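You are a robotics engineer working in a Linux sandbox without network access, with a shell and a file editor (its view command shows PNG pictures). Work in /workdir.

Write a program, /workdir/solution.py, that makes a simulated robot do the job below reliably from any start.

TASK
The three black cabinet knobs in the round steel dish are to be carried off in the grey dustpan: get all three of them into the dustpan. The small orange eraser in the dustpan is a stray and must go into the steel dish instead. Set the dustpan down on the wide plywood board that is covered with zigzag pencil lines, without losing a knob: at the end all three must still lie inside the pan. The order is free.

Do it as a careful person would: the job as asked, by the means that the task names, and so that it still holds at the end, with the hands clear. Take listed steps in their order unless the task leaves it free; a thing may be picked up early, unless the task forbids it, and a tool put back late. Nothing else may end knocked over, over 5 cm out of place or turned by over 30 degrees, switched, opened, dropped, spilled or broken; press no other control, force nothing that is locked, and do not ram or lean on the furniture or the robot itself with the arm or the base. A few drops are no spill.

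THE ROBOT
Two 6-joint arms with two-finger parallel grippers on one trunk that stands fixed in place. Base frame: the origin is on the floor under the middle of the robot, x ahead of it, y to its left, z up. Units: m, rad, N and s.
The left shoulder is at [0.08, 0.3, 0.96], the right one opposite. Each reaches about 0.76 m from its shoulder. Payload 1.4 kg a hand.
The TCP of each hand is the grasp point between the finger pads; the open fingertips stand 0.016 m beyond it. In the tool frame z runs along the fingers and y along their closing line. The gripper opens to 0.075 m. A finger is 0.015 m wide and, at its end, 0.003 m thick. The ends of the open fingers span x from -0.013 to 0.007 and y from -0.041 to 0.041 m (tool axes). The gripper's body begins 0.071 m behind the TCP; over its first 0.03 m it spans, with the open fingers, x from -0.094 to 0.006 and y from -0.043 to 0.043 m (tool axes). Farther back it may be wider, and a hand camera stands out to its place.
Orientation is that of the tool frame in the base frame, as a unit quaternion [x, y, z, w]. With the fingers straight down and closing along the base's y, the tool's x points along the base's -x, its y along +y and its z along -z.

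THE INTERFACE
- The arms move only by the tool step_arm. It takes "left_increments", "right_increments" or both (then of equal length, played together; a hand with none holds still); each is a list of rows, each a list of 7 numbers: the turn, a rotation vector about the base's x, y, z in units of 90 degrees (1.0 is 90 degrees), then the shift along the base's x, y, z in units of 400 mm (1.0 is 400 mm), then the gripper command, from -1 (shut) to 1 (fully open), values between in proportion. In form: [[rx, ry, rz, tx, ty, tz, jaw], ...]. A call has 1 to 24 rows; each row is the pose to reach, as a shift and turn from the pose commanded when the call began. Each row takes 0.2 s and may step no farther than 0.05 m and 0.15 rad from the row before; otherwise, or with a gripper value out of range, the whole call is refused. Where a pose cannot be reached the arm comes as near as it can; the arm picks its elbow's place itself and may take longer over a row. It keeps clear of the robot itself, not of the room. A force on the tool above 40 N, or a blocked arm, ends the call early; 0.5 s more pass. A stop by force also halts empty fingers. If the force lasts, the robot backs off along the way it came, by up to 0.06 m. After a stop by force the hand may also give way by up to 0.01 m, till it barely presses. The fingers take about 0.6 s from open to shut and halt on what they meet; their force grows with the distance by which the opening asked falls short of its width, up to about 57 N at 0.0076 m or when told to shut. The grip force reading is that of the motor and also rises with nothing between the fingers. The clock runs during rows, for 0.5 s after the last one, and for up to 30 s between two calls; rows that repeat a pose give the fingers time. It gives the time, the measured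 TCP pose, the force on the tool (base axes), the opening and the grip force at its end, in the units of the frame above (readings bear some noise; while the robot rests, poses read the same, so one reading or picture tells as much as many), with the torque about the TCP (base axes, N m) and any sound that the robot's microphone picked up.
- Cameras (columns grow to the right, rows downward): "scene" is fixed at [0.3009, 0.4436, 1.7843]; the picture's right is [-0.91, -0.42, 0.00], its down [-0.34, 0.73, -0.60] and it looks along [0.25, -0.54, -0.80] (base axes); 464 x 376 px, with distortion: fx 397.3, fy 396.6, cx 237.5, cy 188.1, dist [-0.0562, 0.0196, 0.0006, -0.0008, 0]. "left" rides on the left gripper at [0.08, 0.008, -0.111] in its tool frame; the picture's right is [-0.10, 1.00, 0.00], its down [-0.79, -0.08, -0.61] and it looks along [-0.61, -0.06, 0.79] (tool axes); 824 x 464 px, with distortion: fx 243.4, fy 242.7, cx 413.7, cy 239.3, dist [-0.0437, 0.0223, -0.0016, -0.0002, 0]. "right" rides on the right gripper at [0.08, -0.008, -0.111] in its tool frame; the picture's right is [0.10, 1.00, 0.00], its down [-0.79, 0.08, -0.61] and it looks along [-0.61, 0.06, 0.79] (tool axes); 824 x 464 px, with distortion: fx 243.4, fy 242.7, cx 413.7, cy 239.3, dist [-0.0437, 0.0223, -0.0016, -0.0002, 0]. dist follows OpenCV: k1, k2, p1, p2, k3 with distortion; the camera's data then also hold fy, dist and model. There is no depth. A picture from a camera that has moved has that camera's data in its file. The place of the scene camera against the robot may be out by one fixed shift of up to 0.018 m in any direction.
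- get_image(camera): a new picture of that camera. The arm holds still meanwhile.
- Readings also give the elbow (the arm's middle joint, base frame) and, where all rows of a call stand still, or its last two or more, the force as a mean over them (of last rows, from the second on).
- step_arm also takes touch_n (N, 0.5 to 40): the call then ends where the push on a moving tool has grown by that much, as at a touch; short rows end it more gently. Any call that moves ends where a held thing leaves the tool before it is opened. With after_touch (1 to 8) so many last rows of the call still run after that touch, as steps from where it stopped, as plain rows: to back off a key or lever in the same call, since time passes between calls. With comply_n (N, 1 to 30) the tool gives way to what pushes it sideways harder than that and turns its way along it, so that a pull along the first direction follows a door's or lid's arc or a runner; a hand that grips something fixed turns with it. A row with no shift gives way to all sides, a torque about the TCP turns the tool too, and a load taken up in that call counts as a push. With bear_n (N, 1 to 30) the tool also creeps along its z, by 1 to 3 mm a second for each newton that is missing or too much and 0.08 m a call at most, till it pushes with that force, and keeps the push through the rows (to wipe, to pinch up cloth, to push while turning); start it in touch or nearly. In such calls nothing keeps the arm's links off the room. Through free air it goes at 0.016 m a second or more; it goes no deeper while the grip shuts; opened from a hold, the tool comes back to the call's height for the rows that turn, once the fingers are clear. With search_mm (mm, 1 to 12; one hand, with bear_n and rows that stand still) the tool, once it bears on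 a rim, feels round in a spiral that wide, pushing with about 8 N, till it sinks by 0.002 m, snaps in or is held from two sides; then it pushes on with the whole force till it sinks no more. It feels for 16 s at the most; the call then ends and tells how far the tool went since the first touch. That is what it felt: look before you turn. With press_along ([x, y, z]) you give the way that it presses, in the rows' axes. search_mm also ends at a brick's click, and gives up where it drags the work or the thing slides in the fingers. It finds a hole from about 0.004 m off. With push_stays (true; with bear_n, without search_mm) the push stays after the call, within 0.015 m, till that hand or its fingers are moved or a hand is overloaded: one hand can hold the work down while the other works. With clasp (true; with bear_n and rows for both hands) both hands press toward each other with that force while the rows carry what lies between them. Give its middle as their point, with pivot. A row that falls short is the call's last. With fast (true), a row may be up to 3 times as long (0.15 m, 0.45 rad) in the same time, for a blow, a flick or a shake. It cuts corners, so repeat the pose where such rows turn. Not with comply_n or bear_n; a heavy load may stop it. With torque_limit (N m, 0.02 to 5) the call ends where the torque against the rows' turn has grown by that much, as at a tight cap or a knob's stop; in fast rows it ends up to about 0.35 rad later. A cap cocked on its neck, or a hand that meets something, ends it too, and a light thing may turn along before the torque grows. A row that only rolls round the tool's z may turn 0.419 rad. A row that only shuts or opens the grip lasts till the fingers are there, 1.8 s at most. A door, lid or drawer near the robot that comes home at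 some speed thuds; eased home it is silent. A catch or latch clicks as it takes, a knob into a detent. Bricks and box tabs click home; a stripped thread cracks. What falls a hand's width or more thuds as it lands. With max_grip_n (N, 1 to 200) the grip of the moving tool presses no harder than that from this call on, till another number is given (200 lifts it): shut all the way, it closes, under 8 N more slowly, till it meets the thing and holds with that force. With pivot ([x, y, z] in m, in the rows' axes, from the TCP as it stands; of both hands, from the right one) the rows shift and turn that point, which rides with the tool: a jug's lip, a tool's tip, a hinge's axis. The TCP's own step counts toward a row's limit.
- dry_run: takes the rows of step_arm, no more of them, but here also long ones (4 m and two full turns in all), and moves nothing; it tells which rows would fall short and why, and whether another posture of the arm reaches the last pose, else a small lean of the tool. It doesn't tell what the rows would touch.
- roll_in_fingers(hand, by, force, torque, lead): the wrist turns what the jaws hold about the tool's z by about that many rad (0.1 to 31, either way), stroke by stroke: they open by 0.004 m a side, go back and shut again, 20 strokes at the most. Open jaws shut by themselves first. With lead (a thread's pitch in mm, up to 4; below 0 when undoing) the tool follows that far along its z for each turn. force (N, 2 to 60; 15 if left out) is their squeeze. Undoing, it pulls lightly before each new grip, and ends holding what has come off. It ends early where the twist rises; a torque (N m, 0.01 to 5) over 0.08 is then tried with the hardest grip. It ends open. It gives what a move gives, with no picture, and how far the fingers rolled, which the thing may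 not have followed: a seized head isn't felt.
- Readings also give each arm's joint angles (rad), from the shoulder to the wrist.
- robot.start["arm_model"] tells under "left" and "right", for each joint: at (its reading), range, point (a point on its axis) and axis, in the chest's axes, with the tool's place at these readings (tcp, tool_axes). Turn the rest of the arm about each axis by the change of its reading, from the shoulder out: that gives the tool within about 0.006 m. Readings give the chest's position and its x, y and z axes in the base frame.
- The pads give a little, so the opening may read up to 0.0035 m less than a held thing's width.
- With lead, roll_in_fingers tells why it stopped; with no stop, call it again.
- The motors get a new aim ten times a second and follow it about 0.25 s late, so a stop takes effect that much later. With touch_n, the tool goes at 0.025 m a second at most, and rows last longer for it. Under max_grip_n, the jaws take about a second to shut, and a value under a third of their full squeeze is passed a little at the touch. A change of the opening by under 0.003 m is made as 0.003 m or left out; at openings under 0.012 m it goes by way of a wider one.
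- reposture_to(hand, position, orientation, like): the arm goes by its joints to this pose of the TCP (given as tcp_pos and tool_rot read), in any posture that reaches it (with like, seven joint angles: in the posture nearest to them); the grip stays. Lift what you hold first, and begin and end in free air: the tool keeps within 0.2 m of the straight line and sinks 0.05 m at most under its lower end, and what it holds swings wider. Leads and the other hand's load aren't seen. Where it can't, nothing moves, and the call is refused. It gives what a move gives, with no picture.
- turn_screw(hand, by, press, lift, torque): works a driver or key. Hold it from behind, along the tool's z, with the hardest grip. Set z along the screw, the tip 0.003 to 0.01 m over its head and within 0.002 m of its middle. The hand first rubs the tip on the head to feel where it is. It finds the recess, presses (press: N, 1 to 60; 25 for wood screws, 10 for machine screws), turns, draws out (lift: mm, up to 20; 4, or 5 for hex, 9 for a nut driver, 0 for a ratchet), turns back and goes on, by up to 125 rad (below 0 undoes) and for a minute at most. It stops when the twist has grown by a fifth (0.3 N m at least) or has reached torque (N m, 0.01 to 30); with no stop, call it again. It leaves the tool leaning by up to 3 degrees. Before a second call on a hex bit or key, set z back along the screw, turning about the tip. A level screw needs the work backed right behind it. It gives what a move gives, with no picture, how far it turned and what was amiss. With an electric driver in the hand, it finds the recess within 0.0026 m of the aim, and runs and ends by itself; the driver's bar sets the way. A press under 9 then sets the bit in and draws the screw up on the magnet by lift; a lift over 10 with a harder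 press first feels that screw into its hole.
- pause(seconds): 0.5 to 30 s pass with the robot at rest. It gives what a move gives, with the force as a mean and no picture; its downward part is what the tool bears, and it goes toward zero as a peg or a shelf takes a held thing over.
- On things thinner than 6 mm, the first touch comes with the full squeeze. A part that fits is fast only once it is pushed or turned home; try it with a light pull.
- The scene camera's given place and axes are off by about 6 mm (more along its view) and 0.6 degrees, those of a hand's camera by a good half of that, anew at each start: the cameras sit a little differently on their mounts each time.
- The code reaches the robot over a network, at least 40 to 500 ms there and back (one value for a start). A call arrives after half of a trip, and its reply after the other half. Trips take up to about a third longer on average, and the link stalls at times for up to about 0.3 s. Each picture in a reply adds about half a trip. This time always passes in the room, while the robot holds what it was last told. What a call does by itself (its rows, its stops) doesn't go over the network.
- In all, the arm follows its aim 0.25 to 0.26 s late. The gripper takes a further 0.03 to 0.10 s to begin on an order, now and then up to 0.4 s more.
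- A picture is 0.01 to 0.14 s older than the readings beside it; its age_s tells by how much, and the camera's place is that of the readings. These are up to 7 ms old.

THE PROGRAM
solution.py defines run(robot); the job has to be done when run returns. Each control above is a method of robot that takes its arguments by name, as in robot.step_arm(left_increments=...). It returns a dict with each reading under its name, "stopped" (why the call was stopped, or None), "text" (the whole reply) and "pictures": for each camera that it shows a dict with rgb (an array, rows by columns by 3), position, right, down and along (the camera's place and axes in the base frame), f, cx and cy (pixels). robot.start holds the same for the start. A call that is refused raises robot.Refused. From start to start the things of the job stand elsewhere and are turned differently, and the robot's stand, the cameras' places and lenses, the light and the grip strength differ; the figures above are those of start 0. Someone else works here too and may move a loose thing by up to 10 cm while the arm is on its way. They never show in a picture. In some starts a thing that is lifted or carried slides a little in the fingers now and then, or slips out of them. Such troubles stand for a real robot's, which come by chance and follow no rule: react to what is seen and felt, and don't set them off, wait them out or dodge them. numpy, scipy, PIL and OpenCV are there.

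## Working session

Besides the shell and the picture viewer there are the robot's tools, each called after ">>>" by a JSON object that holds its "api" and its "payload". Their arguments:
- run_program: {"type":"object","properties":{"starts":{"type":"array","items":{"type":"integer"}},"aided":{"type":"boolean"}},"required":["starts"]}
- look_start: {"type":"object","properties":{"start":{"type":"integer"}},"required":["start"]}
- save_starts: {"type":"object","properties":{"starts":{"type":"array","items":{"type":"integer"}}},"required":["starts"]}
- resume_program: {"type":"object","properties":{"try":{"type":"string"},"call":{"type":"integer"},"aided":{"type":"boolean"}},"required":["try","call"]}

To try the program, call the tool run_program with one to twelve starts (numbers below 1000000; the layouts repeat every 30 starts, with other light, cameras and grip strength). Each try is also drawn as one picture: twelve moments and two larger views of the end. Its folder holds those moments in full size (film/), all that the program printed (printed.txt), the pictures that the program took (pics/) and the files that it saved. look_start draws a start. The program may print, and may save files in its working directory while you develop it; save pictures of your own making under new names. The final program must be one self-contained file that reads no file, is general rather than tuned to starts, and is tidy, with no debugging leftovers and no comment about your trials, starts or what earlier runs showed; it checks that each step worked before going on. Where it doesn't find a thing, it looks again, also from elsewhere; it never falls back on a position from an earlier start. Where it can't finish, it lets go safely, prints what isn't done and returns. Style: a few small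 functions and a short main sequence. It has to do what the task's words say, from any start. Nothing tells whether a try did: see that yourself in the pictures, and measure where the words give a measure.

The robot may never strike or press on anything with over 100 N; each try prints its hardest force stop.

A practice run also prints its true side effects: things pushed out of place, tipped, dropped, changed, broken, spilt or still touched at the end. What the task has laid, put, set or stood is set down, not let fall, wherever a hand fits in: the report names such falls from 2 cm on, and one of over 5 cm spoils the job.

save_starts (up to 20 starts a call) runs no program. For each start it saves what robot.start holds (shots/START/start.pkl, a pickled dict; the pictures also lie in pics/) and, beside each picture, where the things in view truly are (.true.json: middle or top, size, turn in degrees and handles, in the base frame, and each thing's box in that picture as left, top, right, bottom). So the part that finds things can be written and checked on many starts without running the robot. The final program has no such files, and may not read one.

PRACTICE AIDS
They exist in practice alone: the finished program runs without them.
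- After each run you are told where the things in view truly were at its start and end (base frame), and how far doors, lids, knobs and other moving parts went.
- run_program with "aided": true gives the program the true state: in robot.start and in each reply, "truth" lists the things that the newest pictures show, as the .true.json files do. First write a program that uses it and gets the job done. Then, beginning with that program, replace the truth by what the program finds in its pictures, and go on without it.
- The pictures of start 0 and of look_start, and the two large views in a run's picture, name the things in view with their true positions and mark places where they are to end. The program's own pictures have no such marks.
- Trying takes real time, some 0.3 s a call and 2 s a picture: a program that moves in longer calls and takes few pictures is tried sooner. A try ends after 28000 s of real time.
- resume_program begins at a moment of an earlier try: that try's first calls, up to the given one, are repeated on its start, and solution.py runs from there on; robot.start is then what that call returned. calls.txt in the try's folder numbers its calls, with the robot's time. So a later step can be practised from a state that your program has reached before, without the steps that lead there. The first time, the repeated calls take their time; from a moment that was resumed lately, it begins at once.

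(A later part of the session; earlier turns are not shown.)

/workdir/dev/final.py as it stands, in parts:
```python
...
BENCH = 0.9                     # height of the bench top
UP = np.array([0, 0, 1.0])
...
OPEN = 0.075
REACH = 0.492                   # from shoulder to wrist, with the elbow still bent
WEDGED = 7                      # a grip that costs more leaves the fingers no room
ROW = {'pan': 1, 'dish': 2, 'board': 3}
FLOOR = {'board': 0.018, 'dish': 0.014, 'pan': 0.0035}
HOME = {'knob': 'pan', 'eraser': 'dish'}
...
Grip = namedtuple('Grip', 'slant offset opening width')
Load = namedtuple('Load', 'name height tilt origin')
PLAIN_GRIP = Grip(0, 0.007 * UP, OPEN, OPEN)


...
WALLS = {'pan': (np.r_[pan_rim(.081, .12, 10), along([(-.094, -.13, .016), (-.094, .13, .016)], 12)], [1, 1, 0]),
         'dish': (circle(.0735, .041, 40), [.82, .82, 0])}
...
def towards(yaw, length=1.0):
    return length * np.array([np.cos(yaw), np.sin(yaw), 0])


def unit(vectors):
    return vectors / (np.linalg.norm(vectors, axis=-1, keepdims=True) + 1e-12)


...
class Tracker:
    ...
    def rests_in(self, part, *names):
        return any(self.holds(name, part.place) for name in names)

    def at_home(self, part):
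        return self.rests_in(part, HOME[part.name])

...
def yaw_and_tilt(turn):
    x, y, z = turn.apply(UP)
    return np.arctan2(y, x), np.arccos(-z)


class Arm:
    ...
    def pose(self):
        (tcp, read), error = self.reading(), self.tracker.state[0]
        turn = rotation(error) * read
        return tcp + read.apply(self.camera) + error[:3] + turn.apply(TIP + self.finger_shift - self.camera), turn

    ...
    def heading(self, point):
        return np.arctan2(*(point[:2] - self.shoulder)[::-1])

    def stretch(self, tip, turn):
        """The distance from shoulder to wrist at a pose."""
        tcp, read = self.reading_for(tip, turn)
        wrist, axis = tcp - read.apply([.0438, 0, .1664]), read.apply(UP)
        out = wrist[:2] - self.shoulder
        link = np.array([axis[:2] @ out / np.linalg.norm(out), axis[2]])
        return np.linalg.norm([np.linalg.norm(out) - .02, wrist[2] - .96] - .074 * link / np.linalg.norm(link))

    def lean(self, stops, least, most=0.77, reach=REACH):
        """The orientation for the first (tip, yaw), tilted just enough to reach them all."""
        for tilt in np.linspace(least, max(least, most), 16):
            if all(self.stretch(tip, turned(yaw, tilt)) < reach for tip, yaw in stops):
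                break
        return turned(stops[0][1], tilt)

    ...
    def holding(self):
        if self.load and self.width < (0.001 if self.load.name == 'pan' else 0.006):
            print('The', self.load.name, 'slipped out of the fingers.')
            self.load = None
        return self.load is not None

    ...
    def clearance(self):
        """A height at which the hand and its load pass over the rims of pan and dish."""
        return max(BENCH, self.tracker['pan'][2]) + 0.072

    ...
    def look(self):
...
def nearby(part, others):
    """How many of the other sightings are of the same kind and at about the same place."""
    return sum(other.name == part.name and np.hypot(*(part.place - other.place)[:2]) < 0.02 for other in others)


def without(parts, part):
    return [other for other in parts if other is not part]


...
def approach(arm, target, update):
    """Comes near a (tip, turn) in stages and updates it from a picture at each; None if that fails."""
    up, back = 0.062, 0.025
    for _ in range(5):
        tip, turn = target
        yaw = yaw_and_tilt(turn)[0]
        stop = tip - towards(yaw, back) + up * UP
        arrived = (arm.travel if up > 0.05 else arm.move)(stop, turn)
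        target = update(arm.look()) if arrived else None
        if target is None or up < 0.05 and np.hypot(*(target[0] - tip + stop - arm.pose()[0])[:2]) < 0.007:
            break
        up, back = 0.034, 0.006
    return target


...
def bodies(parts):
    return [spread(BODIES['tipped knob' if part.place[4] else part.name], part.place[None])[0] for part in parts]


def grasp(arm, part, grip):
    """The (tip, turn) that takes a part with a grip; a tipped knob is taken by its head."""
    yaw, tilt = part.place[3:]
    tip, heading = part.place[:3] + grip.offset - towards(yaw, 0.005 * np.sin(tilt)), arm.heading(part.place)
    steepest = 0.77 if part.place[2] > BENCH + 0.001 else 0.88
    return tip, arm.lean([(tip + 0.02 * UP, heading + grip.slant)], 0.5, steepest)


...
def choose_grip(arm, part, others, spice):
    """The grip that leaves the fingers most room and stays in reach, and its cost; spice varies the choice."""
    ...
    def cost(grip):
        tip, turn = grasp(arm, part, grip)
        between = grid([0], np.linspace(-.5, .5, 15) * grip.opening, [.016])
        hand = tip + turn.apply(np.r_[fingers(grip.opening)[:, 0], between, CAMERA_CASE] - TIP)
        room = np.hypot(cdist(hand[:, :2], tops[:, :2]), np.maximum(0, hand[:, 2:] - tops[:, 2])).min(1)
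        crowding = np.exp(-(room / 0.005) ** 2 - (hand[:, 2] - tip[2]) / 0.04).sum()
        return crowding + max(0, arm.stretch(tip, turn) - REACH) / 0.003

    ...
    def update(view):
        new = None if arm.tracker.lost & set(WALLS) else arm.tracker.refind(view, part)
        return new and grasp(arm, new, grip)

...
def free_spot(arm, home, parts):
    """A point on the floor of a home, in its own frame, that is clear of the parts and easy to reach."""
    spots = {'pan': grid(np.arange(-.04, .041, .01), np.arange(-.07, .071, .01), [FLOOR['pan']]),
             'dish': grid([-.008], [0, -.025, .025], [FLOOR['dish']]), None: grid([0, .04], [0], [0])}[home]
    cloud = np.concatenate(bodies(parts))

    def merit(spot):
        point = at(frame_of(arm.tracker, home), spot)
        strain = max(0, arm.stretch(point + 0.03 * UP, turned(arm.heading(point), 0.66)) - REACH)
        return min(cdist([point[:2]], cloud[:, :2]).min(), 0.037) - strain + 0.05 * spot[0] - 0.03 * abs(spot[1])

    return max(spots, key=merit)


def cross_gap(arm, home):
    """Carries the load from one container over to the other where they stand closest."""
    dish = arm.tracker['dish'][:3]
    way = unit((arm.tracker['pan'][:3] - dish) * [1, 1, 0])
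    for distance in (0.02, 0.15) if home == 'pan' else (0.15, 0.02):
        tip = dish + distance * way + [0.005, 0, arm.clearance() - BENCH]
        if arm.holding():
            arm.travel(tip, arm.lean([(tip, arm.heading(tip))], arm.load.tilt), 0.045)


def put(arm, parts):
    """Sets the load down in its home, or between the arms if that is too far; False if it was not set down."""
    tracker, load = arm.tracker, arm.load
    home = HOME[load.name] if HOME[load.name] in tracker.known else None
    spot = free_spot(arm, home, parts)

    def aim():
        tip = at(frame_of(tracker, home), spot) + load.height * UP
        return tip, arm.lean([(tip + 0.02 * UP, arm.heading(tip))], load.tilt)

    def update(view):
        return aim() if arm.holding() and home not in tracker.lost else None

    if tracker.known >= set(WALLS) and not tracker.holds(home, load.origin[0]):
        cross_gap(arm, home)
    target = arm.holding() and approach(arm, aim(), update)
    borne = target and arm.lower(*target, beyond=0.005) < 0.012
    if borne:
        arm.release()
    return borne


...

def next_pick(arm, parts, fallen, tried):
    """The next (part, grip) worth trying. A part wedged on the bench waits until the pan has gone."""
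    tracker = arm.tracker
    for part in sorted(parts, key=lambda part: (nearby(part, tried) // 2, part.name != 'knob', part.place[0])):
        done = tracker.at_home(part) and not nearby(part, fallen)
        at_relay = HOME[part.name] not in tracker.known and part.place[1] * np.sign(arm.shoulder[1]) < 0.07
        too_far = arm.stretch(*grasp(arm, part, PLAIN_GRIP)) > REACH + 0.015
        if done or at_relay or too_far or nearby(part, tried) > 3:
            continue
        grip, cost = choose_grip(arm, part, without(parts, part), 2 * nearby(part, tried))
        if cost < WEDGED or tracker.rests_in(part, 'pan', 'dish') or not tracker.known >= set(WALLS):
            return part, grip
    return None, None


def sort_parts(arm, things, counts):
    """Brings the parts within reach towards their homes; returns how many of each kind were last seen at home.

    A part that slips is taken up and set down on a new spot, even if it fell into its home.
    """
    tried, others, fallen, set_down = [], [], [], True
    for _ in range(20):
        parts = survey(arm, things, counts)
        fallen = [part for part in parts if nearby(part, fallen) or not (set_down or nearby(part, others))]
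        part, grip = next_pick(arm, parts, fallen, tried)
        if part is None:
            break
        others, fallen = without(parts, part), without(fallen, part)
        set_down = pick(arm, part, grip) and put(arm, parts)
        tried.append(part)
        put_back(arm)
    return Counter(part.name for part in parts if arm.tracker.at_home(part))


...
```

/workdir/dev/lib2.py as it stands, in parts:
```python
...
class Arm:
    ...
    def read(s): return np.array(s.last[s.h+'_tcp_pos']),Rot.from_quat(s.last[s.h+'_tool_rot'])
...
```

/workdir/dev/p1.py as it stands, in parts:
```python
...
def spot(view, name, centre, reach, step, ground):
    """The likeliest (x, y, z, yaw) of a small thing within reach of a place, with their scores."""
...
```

```bash
cd /workdir; cp dev/final.py dev/final_v6.py; python3 - <<'E'
p='dev/final.py'; s=open(p).read()
def rep(old,new):
    global s
    assert s.count(old)==1, old
    s=s.replace(old,new)
a=s.index('def cross_gap('); b=s.index('def put(arm')
s=s[:a]+'''def cross_gap(arm, home):
    """Carries the load over the rims where they stand closest, then comes down so that it cannot fall far."""
    pan, dish = arm.tracker['pan'][:3], arm.tracker['dish'][:3]
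    way, load = unit((pan - dish) * [1, 1, 0]), arm.load
    start, end = (dish + 0.02 * way, pan - 0.07 * way)[::1 if home == 'pan' else -1]
    high, low = arm.clearance(), BENCH + FLOOR[home] + load.height + HOVER
    for go, stop, height in ((arm.travel, start, high), (arm.travel, end, high), (arm.move, end, low)):
        tip = np.r_[stop[:2], height]
        if arm.holding():
            go(tip, arm.lean([(tip, arm.heading(tip))], load.tilt), 0.045)


'''+s[b:]
rep('''    up, back = 0.062, 0.025
    for _ in range(5):
        tip, turn = target
        yaw = yaw_and_tilt(turn)[0]
        stop = tip - towards(yaw, back) + up * UP
        arrived = (arm.travel if up > 0.05 else arm.move)(stop, turn)
        target = update(arm.look()) if arrived else None
        if target is None or up < 0.05 and np.hypot(*(target[0] - tip + stop - arm.pose()[0])[:2]) < 0.007:
            break
        up, back = 0.034, 0.006
    return target
''','''    high = arm.pose()[0][2] > target[0][2] + HOVER + 0.02
    for _ in range(5):
        tip, turn = target
        go, up, back = (arm.travel, 0.062, 0.025) if high else (arm.move, HOVER, 0.006)
        stop = tip - towards(yaw_and_tilt(turn)[0], back) + up * UP
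        target = update(arm.look()) if go(stop, turn) else None
        if target is None or not high and np.hypot(*(target[0] - tip + stop - arm.pose()[0])[:2]) < 0.007:
            break
        high = False
    return target
''')
rep('''WEDGED = 7 ''','''HOVER = 0.034                   # how far above its goal the hand waits for the last look
WEDGED = 7 ''')
rep("PLAIN_GRIP = Grip(0, 0.007 * UP, OPEN, OPEN)\n","")
rep("return crowding + max(0, arm.stretch(tip, turn) - REACH) / 0.003","return crowding + (max(0, arm.stretch(tip, turn) - REACH) / 0.004) ** 2")
rep("- strain + 0.05 * spot[0] - 0.03 * abs(spot[1])","- strain + 0.05 * spot[0] - 0.03 * abs(spot[1] - aside)")
rep('''    cloud = np.concatenate(bodies(parts))
''','''    cloud, aside = np.concatenate(bodies(parts)), -0.05 if home == 'pan' else 0
''')
a=s.index('def next_pick('); b=s.index('def sort_parts(')
s=s[:a]+'''def next_pick(arm, parts, fallen, tried):
    """The next (part, grip) worth trying. A wedged part stays if it is at home or if the pan's going may free it."""
    tracker = arm.tracker
    for part in sorted(parts, key=lambda part: (nearby(part, tried) // 2, part.name != 'knob', part.place[0])):
        done = tracker.at_home(part) and not nearby(part, fallen)
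        at_relay = HOME[part.name] not in tracker.known and part.place[1] * np.sign(arm.shoulder[1]) < 0.07
        if done or at_relay or nearby(part, tried) > 3:
            continue
        grip, cost = choose_grip(arm, part, without(parts, part), 2 * nearby(part, tried))
        can_stay = tracker.at_home(part) or tracker.known >= set(WALLS) and not tracker.rests_in(part, *WALLS)
        if arm.stretch(*grasp(arm, part, grip)) < REACH + 0.012 and (cost < WEDGED or not can_stay):
            return part, grip
    return None, None


'''+s[b:]
open(p,'w').write(s)
E
cat dev/final.py dev/wrap.py > solution.py; python3 -c "import ast;ast.parse(open('solution.py').read())"; awk 'length>120' dev/final.py
```

```text
        return min(cdist([point[:2]], cloud[:, :2]).min(), 0.037) - strain + 0.05 * spot[0] - 0.03 * abs(spot[1] - aside)
```

>>> {"api": "run_program", "payload": {"starts": [0,1,2,3,5,6], "aided": true}}

```text
start 0: the program ran to its end; ended at 206 s after 181 calls; force stops 0; side effects: none; picture: runs/021_start0/film.png
truly, at the start (base frame, m): cabinet knob middle [0.54, 0.265, 0.926], turned 0.0 degrees; dustpan middle [0.598, 0.03, 0.932], turned -180.0 degrees; cabinet knob middle [0.54, 0.215, 0.926], turned 0.0 degrees; eraser middle [0.6, 0.1, 0.909], turned 0.0 degrees; steel parts dish middle [0.565, 0.24, 0.921], turned 0.0 degrees; cabinet knob middle [0.59, 0.24, 0.926], turned 0.0 degrees; dustpan top [0.56, 0.03, 0.905], turned -180.0 degrees; penciled shelf panel middle [0.598, -0.389, 0.909], turned -70.0 degrees; second nail middle [0.798, -0.134, 0.958], slid to 0.0 (shut 0.0, open 0.026)
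truly, at the end (base frame, m): cabinet knob middle [0.531, -0.428, 0.935], turned -6.0 degrees; dustpan middle [0.618, -0.402, 0.95], turned 163.0 degrees; cabinet knob middle [0.586, -0.416, 0.934], turned -79.0 degrees; eraser middle [0.573, 0.235, 0.92], turned -7.0 degrees; steel parts dish middle [0.565, 0.24, 0.921], turned 0.0 degrees; cabinet knob middle [0.572, -0.368, 0.934], turned -37.0 degrees; dustpan top [0.581, -0.391, 0.923], turned 163.0 degrees; penciled shelf panel middle [0.598, -0.389, 0.909], turned -70.0 degrees; vise jaw middle [0.526, 0.75, 0.961], slid to 0.05 (shut 0.0, open 0.08)
truly, parts that move: second nail slides from 0 (shut) to 26 (open) mm: 0 at the start, 0 to 0 on the way, 0 at the end; second cleat screw slides from 0 (shut) to 24 (open) mm: 0 at the start, 0 to 0 on the way, 0 at the end; first cleat screw slides from 0 (shut) to 24 (open) mm: 0 at the start, 0 to 0 on the way, 0 at the end; first nail slides from 0 (shut) to 26 (open) mm: 0 at the start, 0 to 0 on the way, 0 at the end; cordless drill chuck turns from 0 (shut) to 360 (open) degrees: 0 at the start, 0 to 0 on the way, 0 at the end; cordless drill trigger slides from 0 (shut) to 8 (open) mm: -0 at the start, -0 to -0 on the way, -0 at the end; vise jaw slides from 0 (shut) to 80 (open) mm: 50 at the start, 50 to 50 on the way, 50 at the end
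calls 181 real 323s lost 0 picks 4 backs 0 searches 4 far 0

start 1: the program ran to its end; ended at 226 s after 191 calls; force stops 0; side effects: none; picture: runs/021_start1/film.png
truly, at the start (base frame, m): cabinet knob middle [0.54, 0.215, 0.926], turned 0.0 degrees; dustpan middle [0.598, -0.02, 0.932], turned -180.0 degrees; cabinet knob middle [0.54, 0.165, 0.926], turned 0.0 degrees; eraser middle [0.6, 0.05, 0.909], turned 0.0 degrees; steel parts dish middle [0.565, 0.19, 0.921], turned 0.0 degrees; cabinet knob middle [0.59, 0.19, 0.926], turned 0.0 degrees; dustpan top [0.56, -0.02, 0.905], turned -180.0 degrees; penciled shelf panel middle [0.583, -0.418, 0.909], turned 95.0 degrees; second nail middle [0.798, -0.184, 0.958], slid to 0.0 (shut 0.0, open 0.026); trim strip middle [0.795, -0.124, 0.941], turned -87.0 degrees; first cleat screw middle [0.825, 0.223, 0.945], slid to 0.0 (shut 0.0, open 0.024); cleat middle [0.819, 0.153, 0.927], turned -95.0 degrees; pine batten middle [0.807, -0.12, 0.919], turned -94.0 degrees
truly, at the end (base frame, m): cabinet knob middle [0.585, -0.406, 0.934], turned -3.0 degrees; dustpan middle [0.601, -0.429, 0.95], turned 163.0 degrees; cabinet knob middle [0.536, -0.455, 0.934], turned -81.0 degrees; eraser middle [0.573, 0.186, 0.92], turned -13.0 degrees; steel parts dish middle [0.565, 0.19, 0.921], turned 0.0 degrees; cabinet knob middle [0.528, -0.395, 0.935], turned -41.0 degrees; dustpan top [0.564, -0.418, 0.923], turned 163.0 degrees; penciled shelf panel middle [0.583, -0.418, 0.909], turned 95.0 degrees; vise jaw middle [0.526, 0.7, 0.961], slid to 0.05 (shut 0.0, open 0.08); cordless drill chuck middle [0.848, 0.46, 1.102], turned to 0.0 degrees (shut 0.0, open 360.0)
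truly, parts that move: second nail slides from 0 (shut) to 26 (open) mm: 0 at the start, 0 to 0 on the way, 0 at the end; first cleat screw slides from 0 (shut) to 24 (open) mm: 0 at the start, 0 to 0 on the way, 0 at the end; second cleat screw slides from 0 (shut) to 24 (open) mm: 0 at the start, 0 to 0 on the way, 0 at the end; first nail slides from 0 (shut) to 26 (open) mm: 0 at the start, 0 to 0 on the way, 0 at the end; cordless drill chuck turns from 0 (shut) to 360 (open) degrees: 0 at the start, 0 to 0 on the way, 0 at the end; vise jaw slides from 0 (shut) to 80 (open) mm: 50 at the start, 50 to 50 on the way, 50 at the end
calls 191 real 348s lost 0 picks 4 backs 0 searches 4 far 1

start 2: the program ran to its end; ended at 192 s after 179 calls; force stops 0; side effects: none; picture: runs/021_start2/film.png
truly, at the start (base frame, m): cabinet knob middle [0.54, 0.265, 0.926], turned 0.0 degrees; dustpan middle [0.598, 0.03, 0.932], turned -180.0 degrees; cabinet knob middle [0.54, 0.215, 0.926], turned 0.0 degrees; eraser middle [0.6, 0.1, 0.909], turned 0.0 degrees; steel parts dish middle [0.565, 0.24, 0.921], turned 0.0 degrees; cabinet knob middle [0.59, 0.24, 0.926], turned 0.0 degrees; dustpan top [0.56, 0.03, 0.905], turned -180.0 degrees; penciled shelf panel middle [0.579, -0.333, 0.909], turned 88.0 degrees; second nail middle [0.798, -0.134, 0.958], slid to 0.0 (shut 0.0, open 0.026)
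truly, at the end (base frame, m): cabinet knob middle [0.59, -0.334, 0.934], turned 3.0 degrees; dustpan middle [0.597, -0.345, 0.95], turned 163.0 degrees; cabinet knob middle [0.551, -0.386, 0.934], turned -92.0 degrees; eraser middle [0.567, 0.239, 0.92], turned -6.0 degrees; steel parts dish middle [0.565, 0.24, 0.921], turned 0.0 degrees; cabinet knob middle [0.532, -0.337, 0.934], turned -41.0 degrees; dustpan top [0.561, -0.334, 0.923], turned 163.0 degrees; penciled shelf panel middle [0.579, -0.333, 0.909], turned 88.0 degrees; vise handle middle [0.417, 0.75, 0.946], turned to -0.0 degrees (shut 0.0, open 360.0); vise jaw middle [0.526, 0.75, 0.961], slid to 0.05 (shut 0.0, open 0.08)
truly, parts that move: second nail slides from 0 (shut) to 26 (open) mm: 0 at the start, 0 to 0 on the way, 0 at the end; second cleat screw slides from 0 (shut) to 24 (open) mm: 0 at the start, 0 to 0 on the way, 0 at the end; first cleat screw slides from 0 (shut) to 24 (open) mm: 0 at the start, 0 to 0 on the way, 0 at the end; first nail slides from 0 (shut) to 26 (open) mm: 0 at the start, 0 to 0 on the way, 0 at the end; cordless drill chuck turns from 0 (shut) to 360 (open) degrees: 0 at the start, 0 to 0 on the way, 0 at the end; cordless drill trigger slides from 0 (shut) to 8 (open) mm: -0 at the start, -0 to -0 on the way, -0 at the end; vise handle turns from 0 (shut) to 360 (open) degrees: -0 at the start, -0 to -0 on the way, -0 at the end; vise jaw slides from 0 (shut) to 80 (open) mm: 50 at the start, 50 to 50 on the way, 50 at the end
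calls 179 real 314s lost 0 picks 4 backs 0 searches 6 far 0

start 3: the program ran to its end; ended at 196 s after 195 calls; force stops 0; side effects: none; picture: runs/021_start3/film.png
truly, at the start (base frame, m): cabinet knob middle [0.59, 0.315, 0.926], turned 0.0 degrees; dustpan middle [0.648, 0.08, 0.932], turned -180.0 degrees; cabinet knob middle [0.59, 0.265, 0.926], turned 0.0 degrees; eraser middle [0.65, 0.15, 0.909], turned 0.0 degrees; steel parts dish middle [0.615, 0.29, 0.921], turned 0.0 degrees; cabinet knob middle [0.64, 0.29, 0.926], turned 0.0 degrees; dustpan top [0.61, 0.08, 0.905], turned -180.0 degrees; penciled shelf panel middle [0.634, -0.272, 0.909], turned 91.0 degrees
truly, at the end (base frame, m): cabinet knob middle [0.575, -0.299, 0.935], turned -13.0 degrees; dustpan middle [0.657, -0.285, 0.95], turned 162.0 degrees; cabinet knob middle [0.63, -0.257, 0.934], turned -61.0 degrees; eraser middle [0.617, 0.291, 0.92], turned 0.0 degrees; steel parts dish middle [0.615, 0.29, 0.921], turned 0.0 degrees; cabinet knob middle [0.597, -0.213, 0.935], turned -36.0 degrees; dustpan top [0.621, -0.273, 0.923], turned 162.0 degrees; penciled shelf panel middle [0.634, -0.272, 0.909], turned 91.0 degrees
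truly, parts that move: second cleat screw slides from 0 (shut) to 24 (open) mm: 0 at the start, 0 to 0 on the way, 0 at the end; first nail slides from 0 (shut) to 26 (open) mm: 0 at the start, 0 to 0 on the way, 0 at the end; cordless drill chuck turns from 0 (shut) to 360 (open) degrees: 0 at the start, 0 to 0 on the way, 0 at the end; first cleat screw slides from 0 (shut) to 24 (open) mm: 0 at the start, 0 to 0 on the way, 0 at the end; second nail slides from 0 (shut) to 26 (open) mm: 0 at the start, 0 to 0 on the way, 0 at the end
calls 195 real 297s lost 0 picks 4 backs 0 searches 4 far 0

start 5: the program ran to its end; ended at 280 s after 221 calls; force stops 0; side effects: none; picture: runs/021_start5/film.png
truly, at the start (base frame, m): cabinet knob middle [0.59, 0.315, 0.926], turned 0.0 degrees; dustpan middle [0.648, 0.08, 0.932], turned -180.0 degrees; cabinet knob middle [0.59, 0.265, 0.926], turned 0.0 degrees; eraser middle [0.65, 0.15, 0.909], turned 0.0 degrees; steel parts dish middle [0.615, 0.29, 0.921], turned 0.0 degrees; cabinet knob middle [0.64, 0.29, 0.926], turned 0.0 degrees; dustpan top [0.61, 0.08, 0.905], turned -180.0 degrees; penciled shelf panel middle [0.643, -0.218, 0.909], turned -85.0 degrees
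truly, at the end (base frame, m): cabinet knob middle [0.582, -0.254, 0.934], turned -14.0 degrees; dustpan middle [0.664, -0.228, 0.95], turned 162.0 degrees; cabinet knob middle [0.627, -0.225, 0.934], turned -70.0 degrees; eraser middle [0.619, 0.288, 0.92], turned -1.0 degrees; steel parts dish middle [0.615, 0.29, 0.921], turned 0.0 degrees; cabinet knob middle [0.613, -0.179, 0.934], turned -30.0 degrees; dustpan top [0.628, -0.217, 0.923], turned 162.0 degrees; penciled shelf panel middle [0.643, -0.218, 0.909], turned -85.0 degrees
truly, parts that move: second cleat screw slides from 0 (shut) to 24 (open) mm: 0 at the start, 0 to 0 on the way, 0 at the end; cordless drill chuck turns from 0 (shut) to 360 (open) degrees: 0 at the start, 0 to 0 on the way, 0 at the end; first cleat screw slides from 0 (shut) to 24 (open) mm: 0 at the start, 0 to 0 on the way, 0 at the end; first nail slides from 0 (shut) to 26 (open) mm: 0 at the start, 0 to 0 on the way, 0 at the end; second nail slides from 0 (shut) to 26 (open) mm: 0 at the start, 0 to 0 on the way, 0 at the end; cordless drill trigger slides from 0 (shut) to 8 (open) mm: -0 at the start, -0 to -0 on the way, -0 at the end
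The knob slipped out of the fingers.
calls 221 real 427s lost 0 picks 6 backs 0 searches 4 far 1

start 6: the program ran to its end; ended at 206 s after 194 calls; force stops 0; side effects: none; picture: runs/021_start6/film.png
truly, at the start (base frame, m): cabinet knob middle [0.54, 0.315, 0.926], turned 0.0 degrees; dustpan middle [0.598, 0.08, 0.932], turned -180.0 degrees; cabinet knob middle [0.54, 0.265, 0.926], turned 0.0 degrees; eraser middle [0.6, 0.15, 0.909], turned 0.0 degrees; steel parts dish middle [0.565, 0.29, 0.921], turned 0.0 degrees; cabinet knob middle [0.59, 0.29, 0.926], turned 0.0 degrees; dustpan top [0.56, 0.08, 0.905], turned -180.0 degrees; penciled shelf panel middle [0.605, -0.318, 0.909], turned -76.0 degrees; cleat middle [0.819, 0.253, 0.927], turned -95.0 degrees; first cleat screw middle [0.825, 0.323, 0.945], slid to 0.0 (shut 0.0, open 0.024); second cleat screw middle [0.812, 0.184, 0.945], slid to 0.0 (shut 0.0, open 0.024); shelf end middle [0.844, 0.26, 0.909], turned -84.0 degrees
truly, at the end (base frame, m): cabinet knob middle [0.637, -0.325, 0.934], turned 4.0 degrees; dustpan middle [0.628, -0.332, 0.95], turned 163.0 degrees; cabinet knob middle [0.615, -0.379, 0.934], turned -75.0 degrees; eraser middle [0.568, 0.289, 0.92], turned -2.0 degrees; steel parts dish middle [0.565, 0.29, 0.921], turned 0.0 degrees; cabinet knob middle [0.56, -0.363, 0.934], turned -47.0 degrees; dustpan top [0.592, -0.32, 0.923], turned 163.0 degrees; penciled shelf panel middle [0.605, -0.318, 0.909], turned -76.0 degrees; first cleat screw middle [0.825, 0.323, 0.945], slid to 0.0 (shut 0.0, open 0.024)
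truly, parts that move: first cleat screw slides from 0 (shut) to 24 (open) mm: 0 at the start, 0 to 0 on the way, 0 at the end; second cleat screw slides from 0 (shut) to 24 (open) mm: 0 at the start, 0 to 0 on the way, 0 at the end; first nail slides from 0 (shut) to 26 (open) mm: 0 at the start, 0 to 0 on the way, 0 at the end; second nail slides from 0 (shut) to 26 (open) mm: 0 at the start, 0 to 0 on the way, 0 at the end; cordless drill chuck turns from 0 (shut) to 360 (open) degrees: 0 at the start, 0 to 0 on the way, 0 at the end
calls 194 real 317s lost 0 picks 4 backs 0 searches 4 far 0
```

```bash
cd /workdir; awk 'length>120 {print FILENAME": "FNR": "length}' dev/final.py; wc -l dev/final.py; ls; ls dev; ls runs 2>/dev/null | tail -30
```

```text
dev/final.py: 819: 121
1010 dev/final.py
dev
pics
runs
shots
solution.py
start0
ba.py
cam.py
drop.py
drophome.py
droppan.py
ev.py
ev2.py
final.py
final_v1.py
final_v2.py
final_v3.py
final_v4.py
final_v5.py
final_v6.py
gt.pkl
gt.py
k2.sh
key.sh
kin.py
layouts.txt
lg.py
lib0.py
lib1.py
lib2.py
m0.png
m1.png
m2.png
m3.png
main1.py
main2.py
mont.py
o1.txt
o2.txt
p1.py
refine.py
shove.py
stray.py
sumr.py
t1.py
t10.py
t11.pkl
t11.py
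t11b.py
t12.py
t13.py
t2.py
t20.py
t21.py
t22.py
t23.py
t24.py
t25.py
t26.py
t27.py
t3.py
t30.py
t31.py
t32.py
t4.py
t5.py
t6.py
t7.py
t8.py
t9.py
tr.sh
vis.py
wrap.py
z.png
z2.png
zoom.py
017_start12
017_start15
017_start19
017_start21
017_start23
017_start26
018_start12
018_start15
018_start19
018_start21
019_start1
019_start2
019_start4
019_start6
019_start7
019_start8
020_start10
020_start11
020_start13
020_start14
020_start16
020_start6
020_start7
020_start9
021_start0
021_start1
021_start2
021_start3
021_start5
021_start6
```

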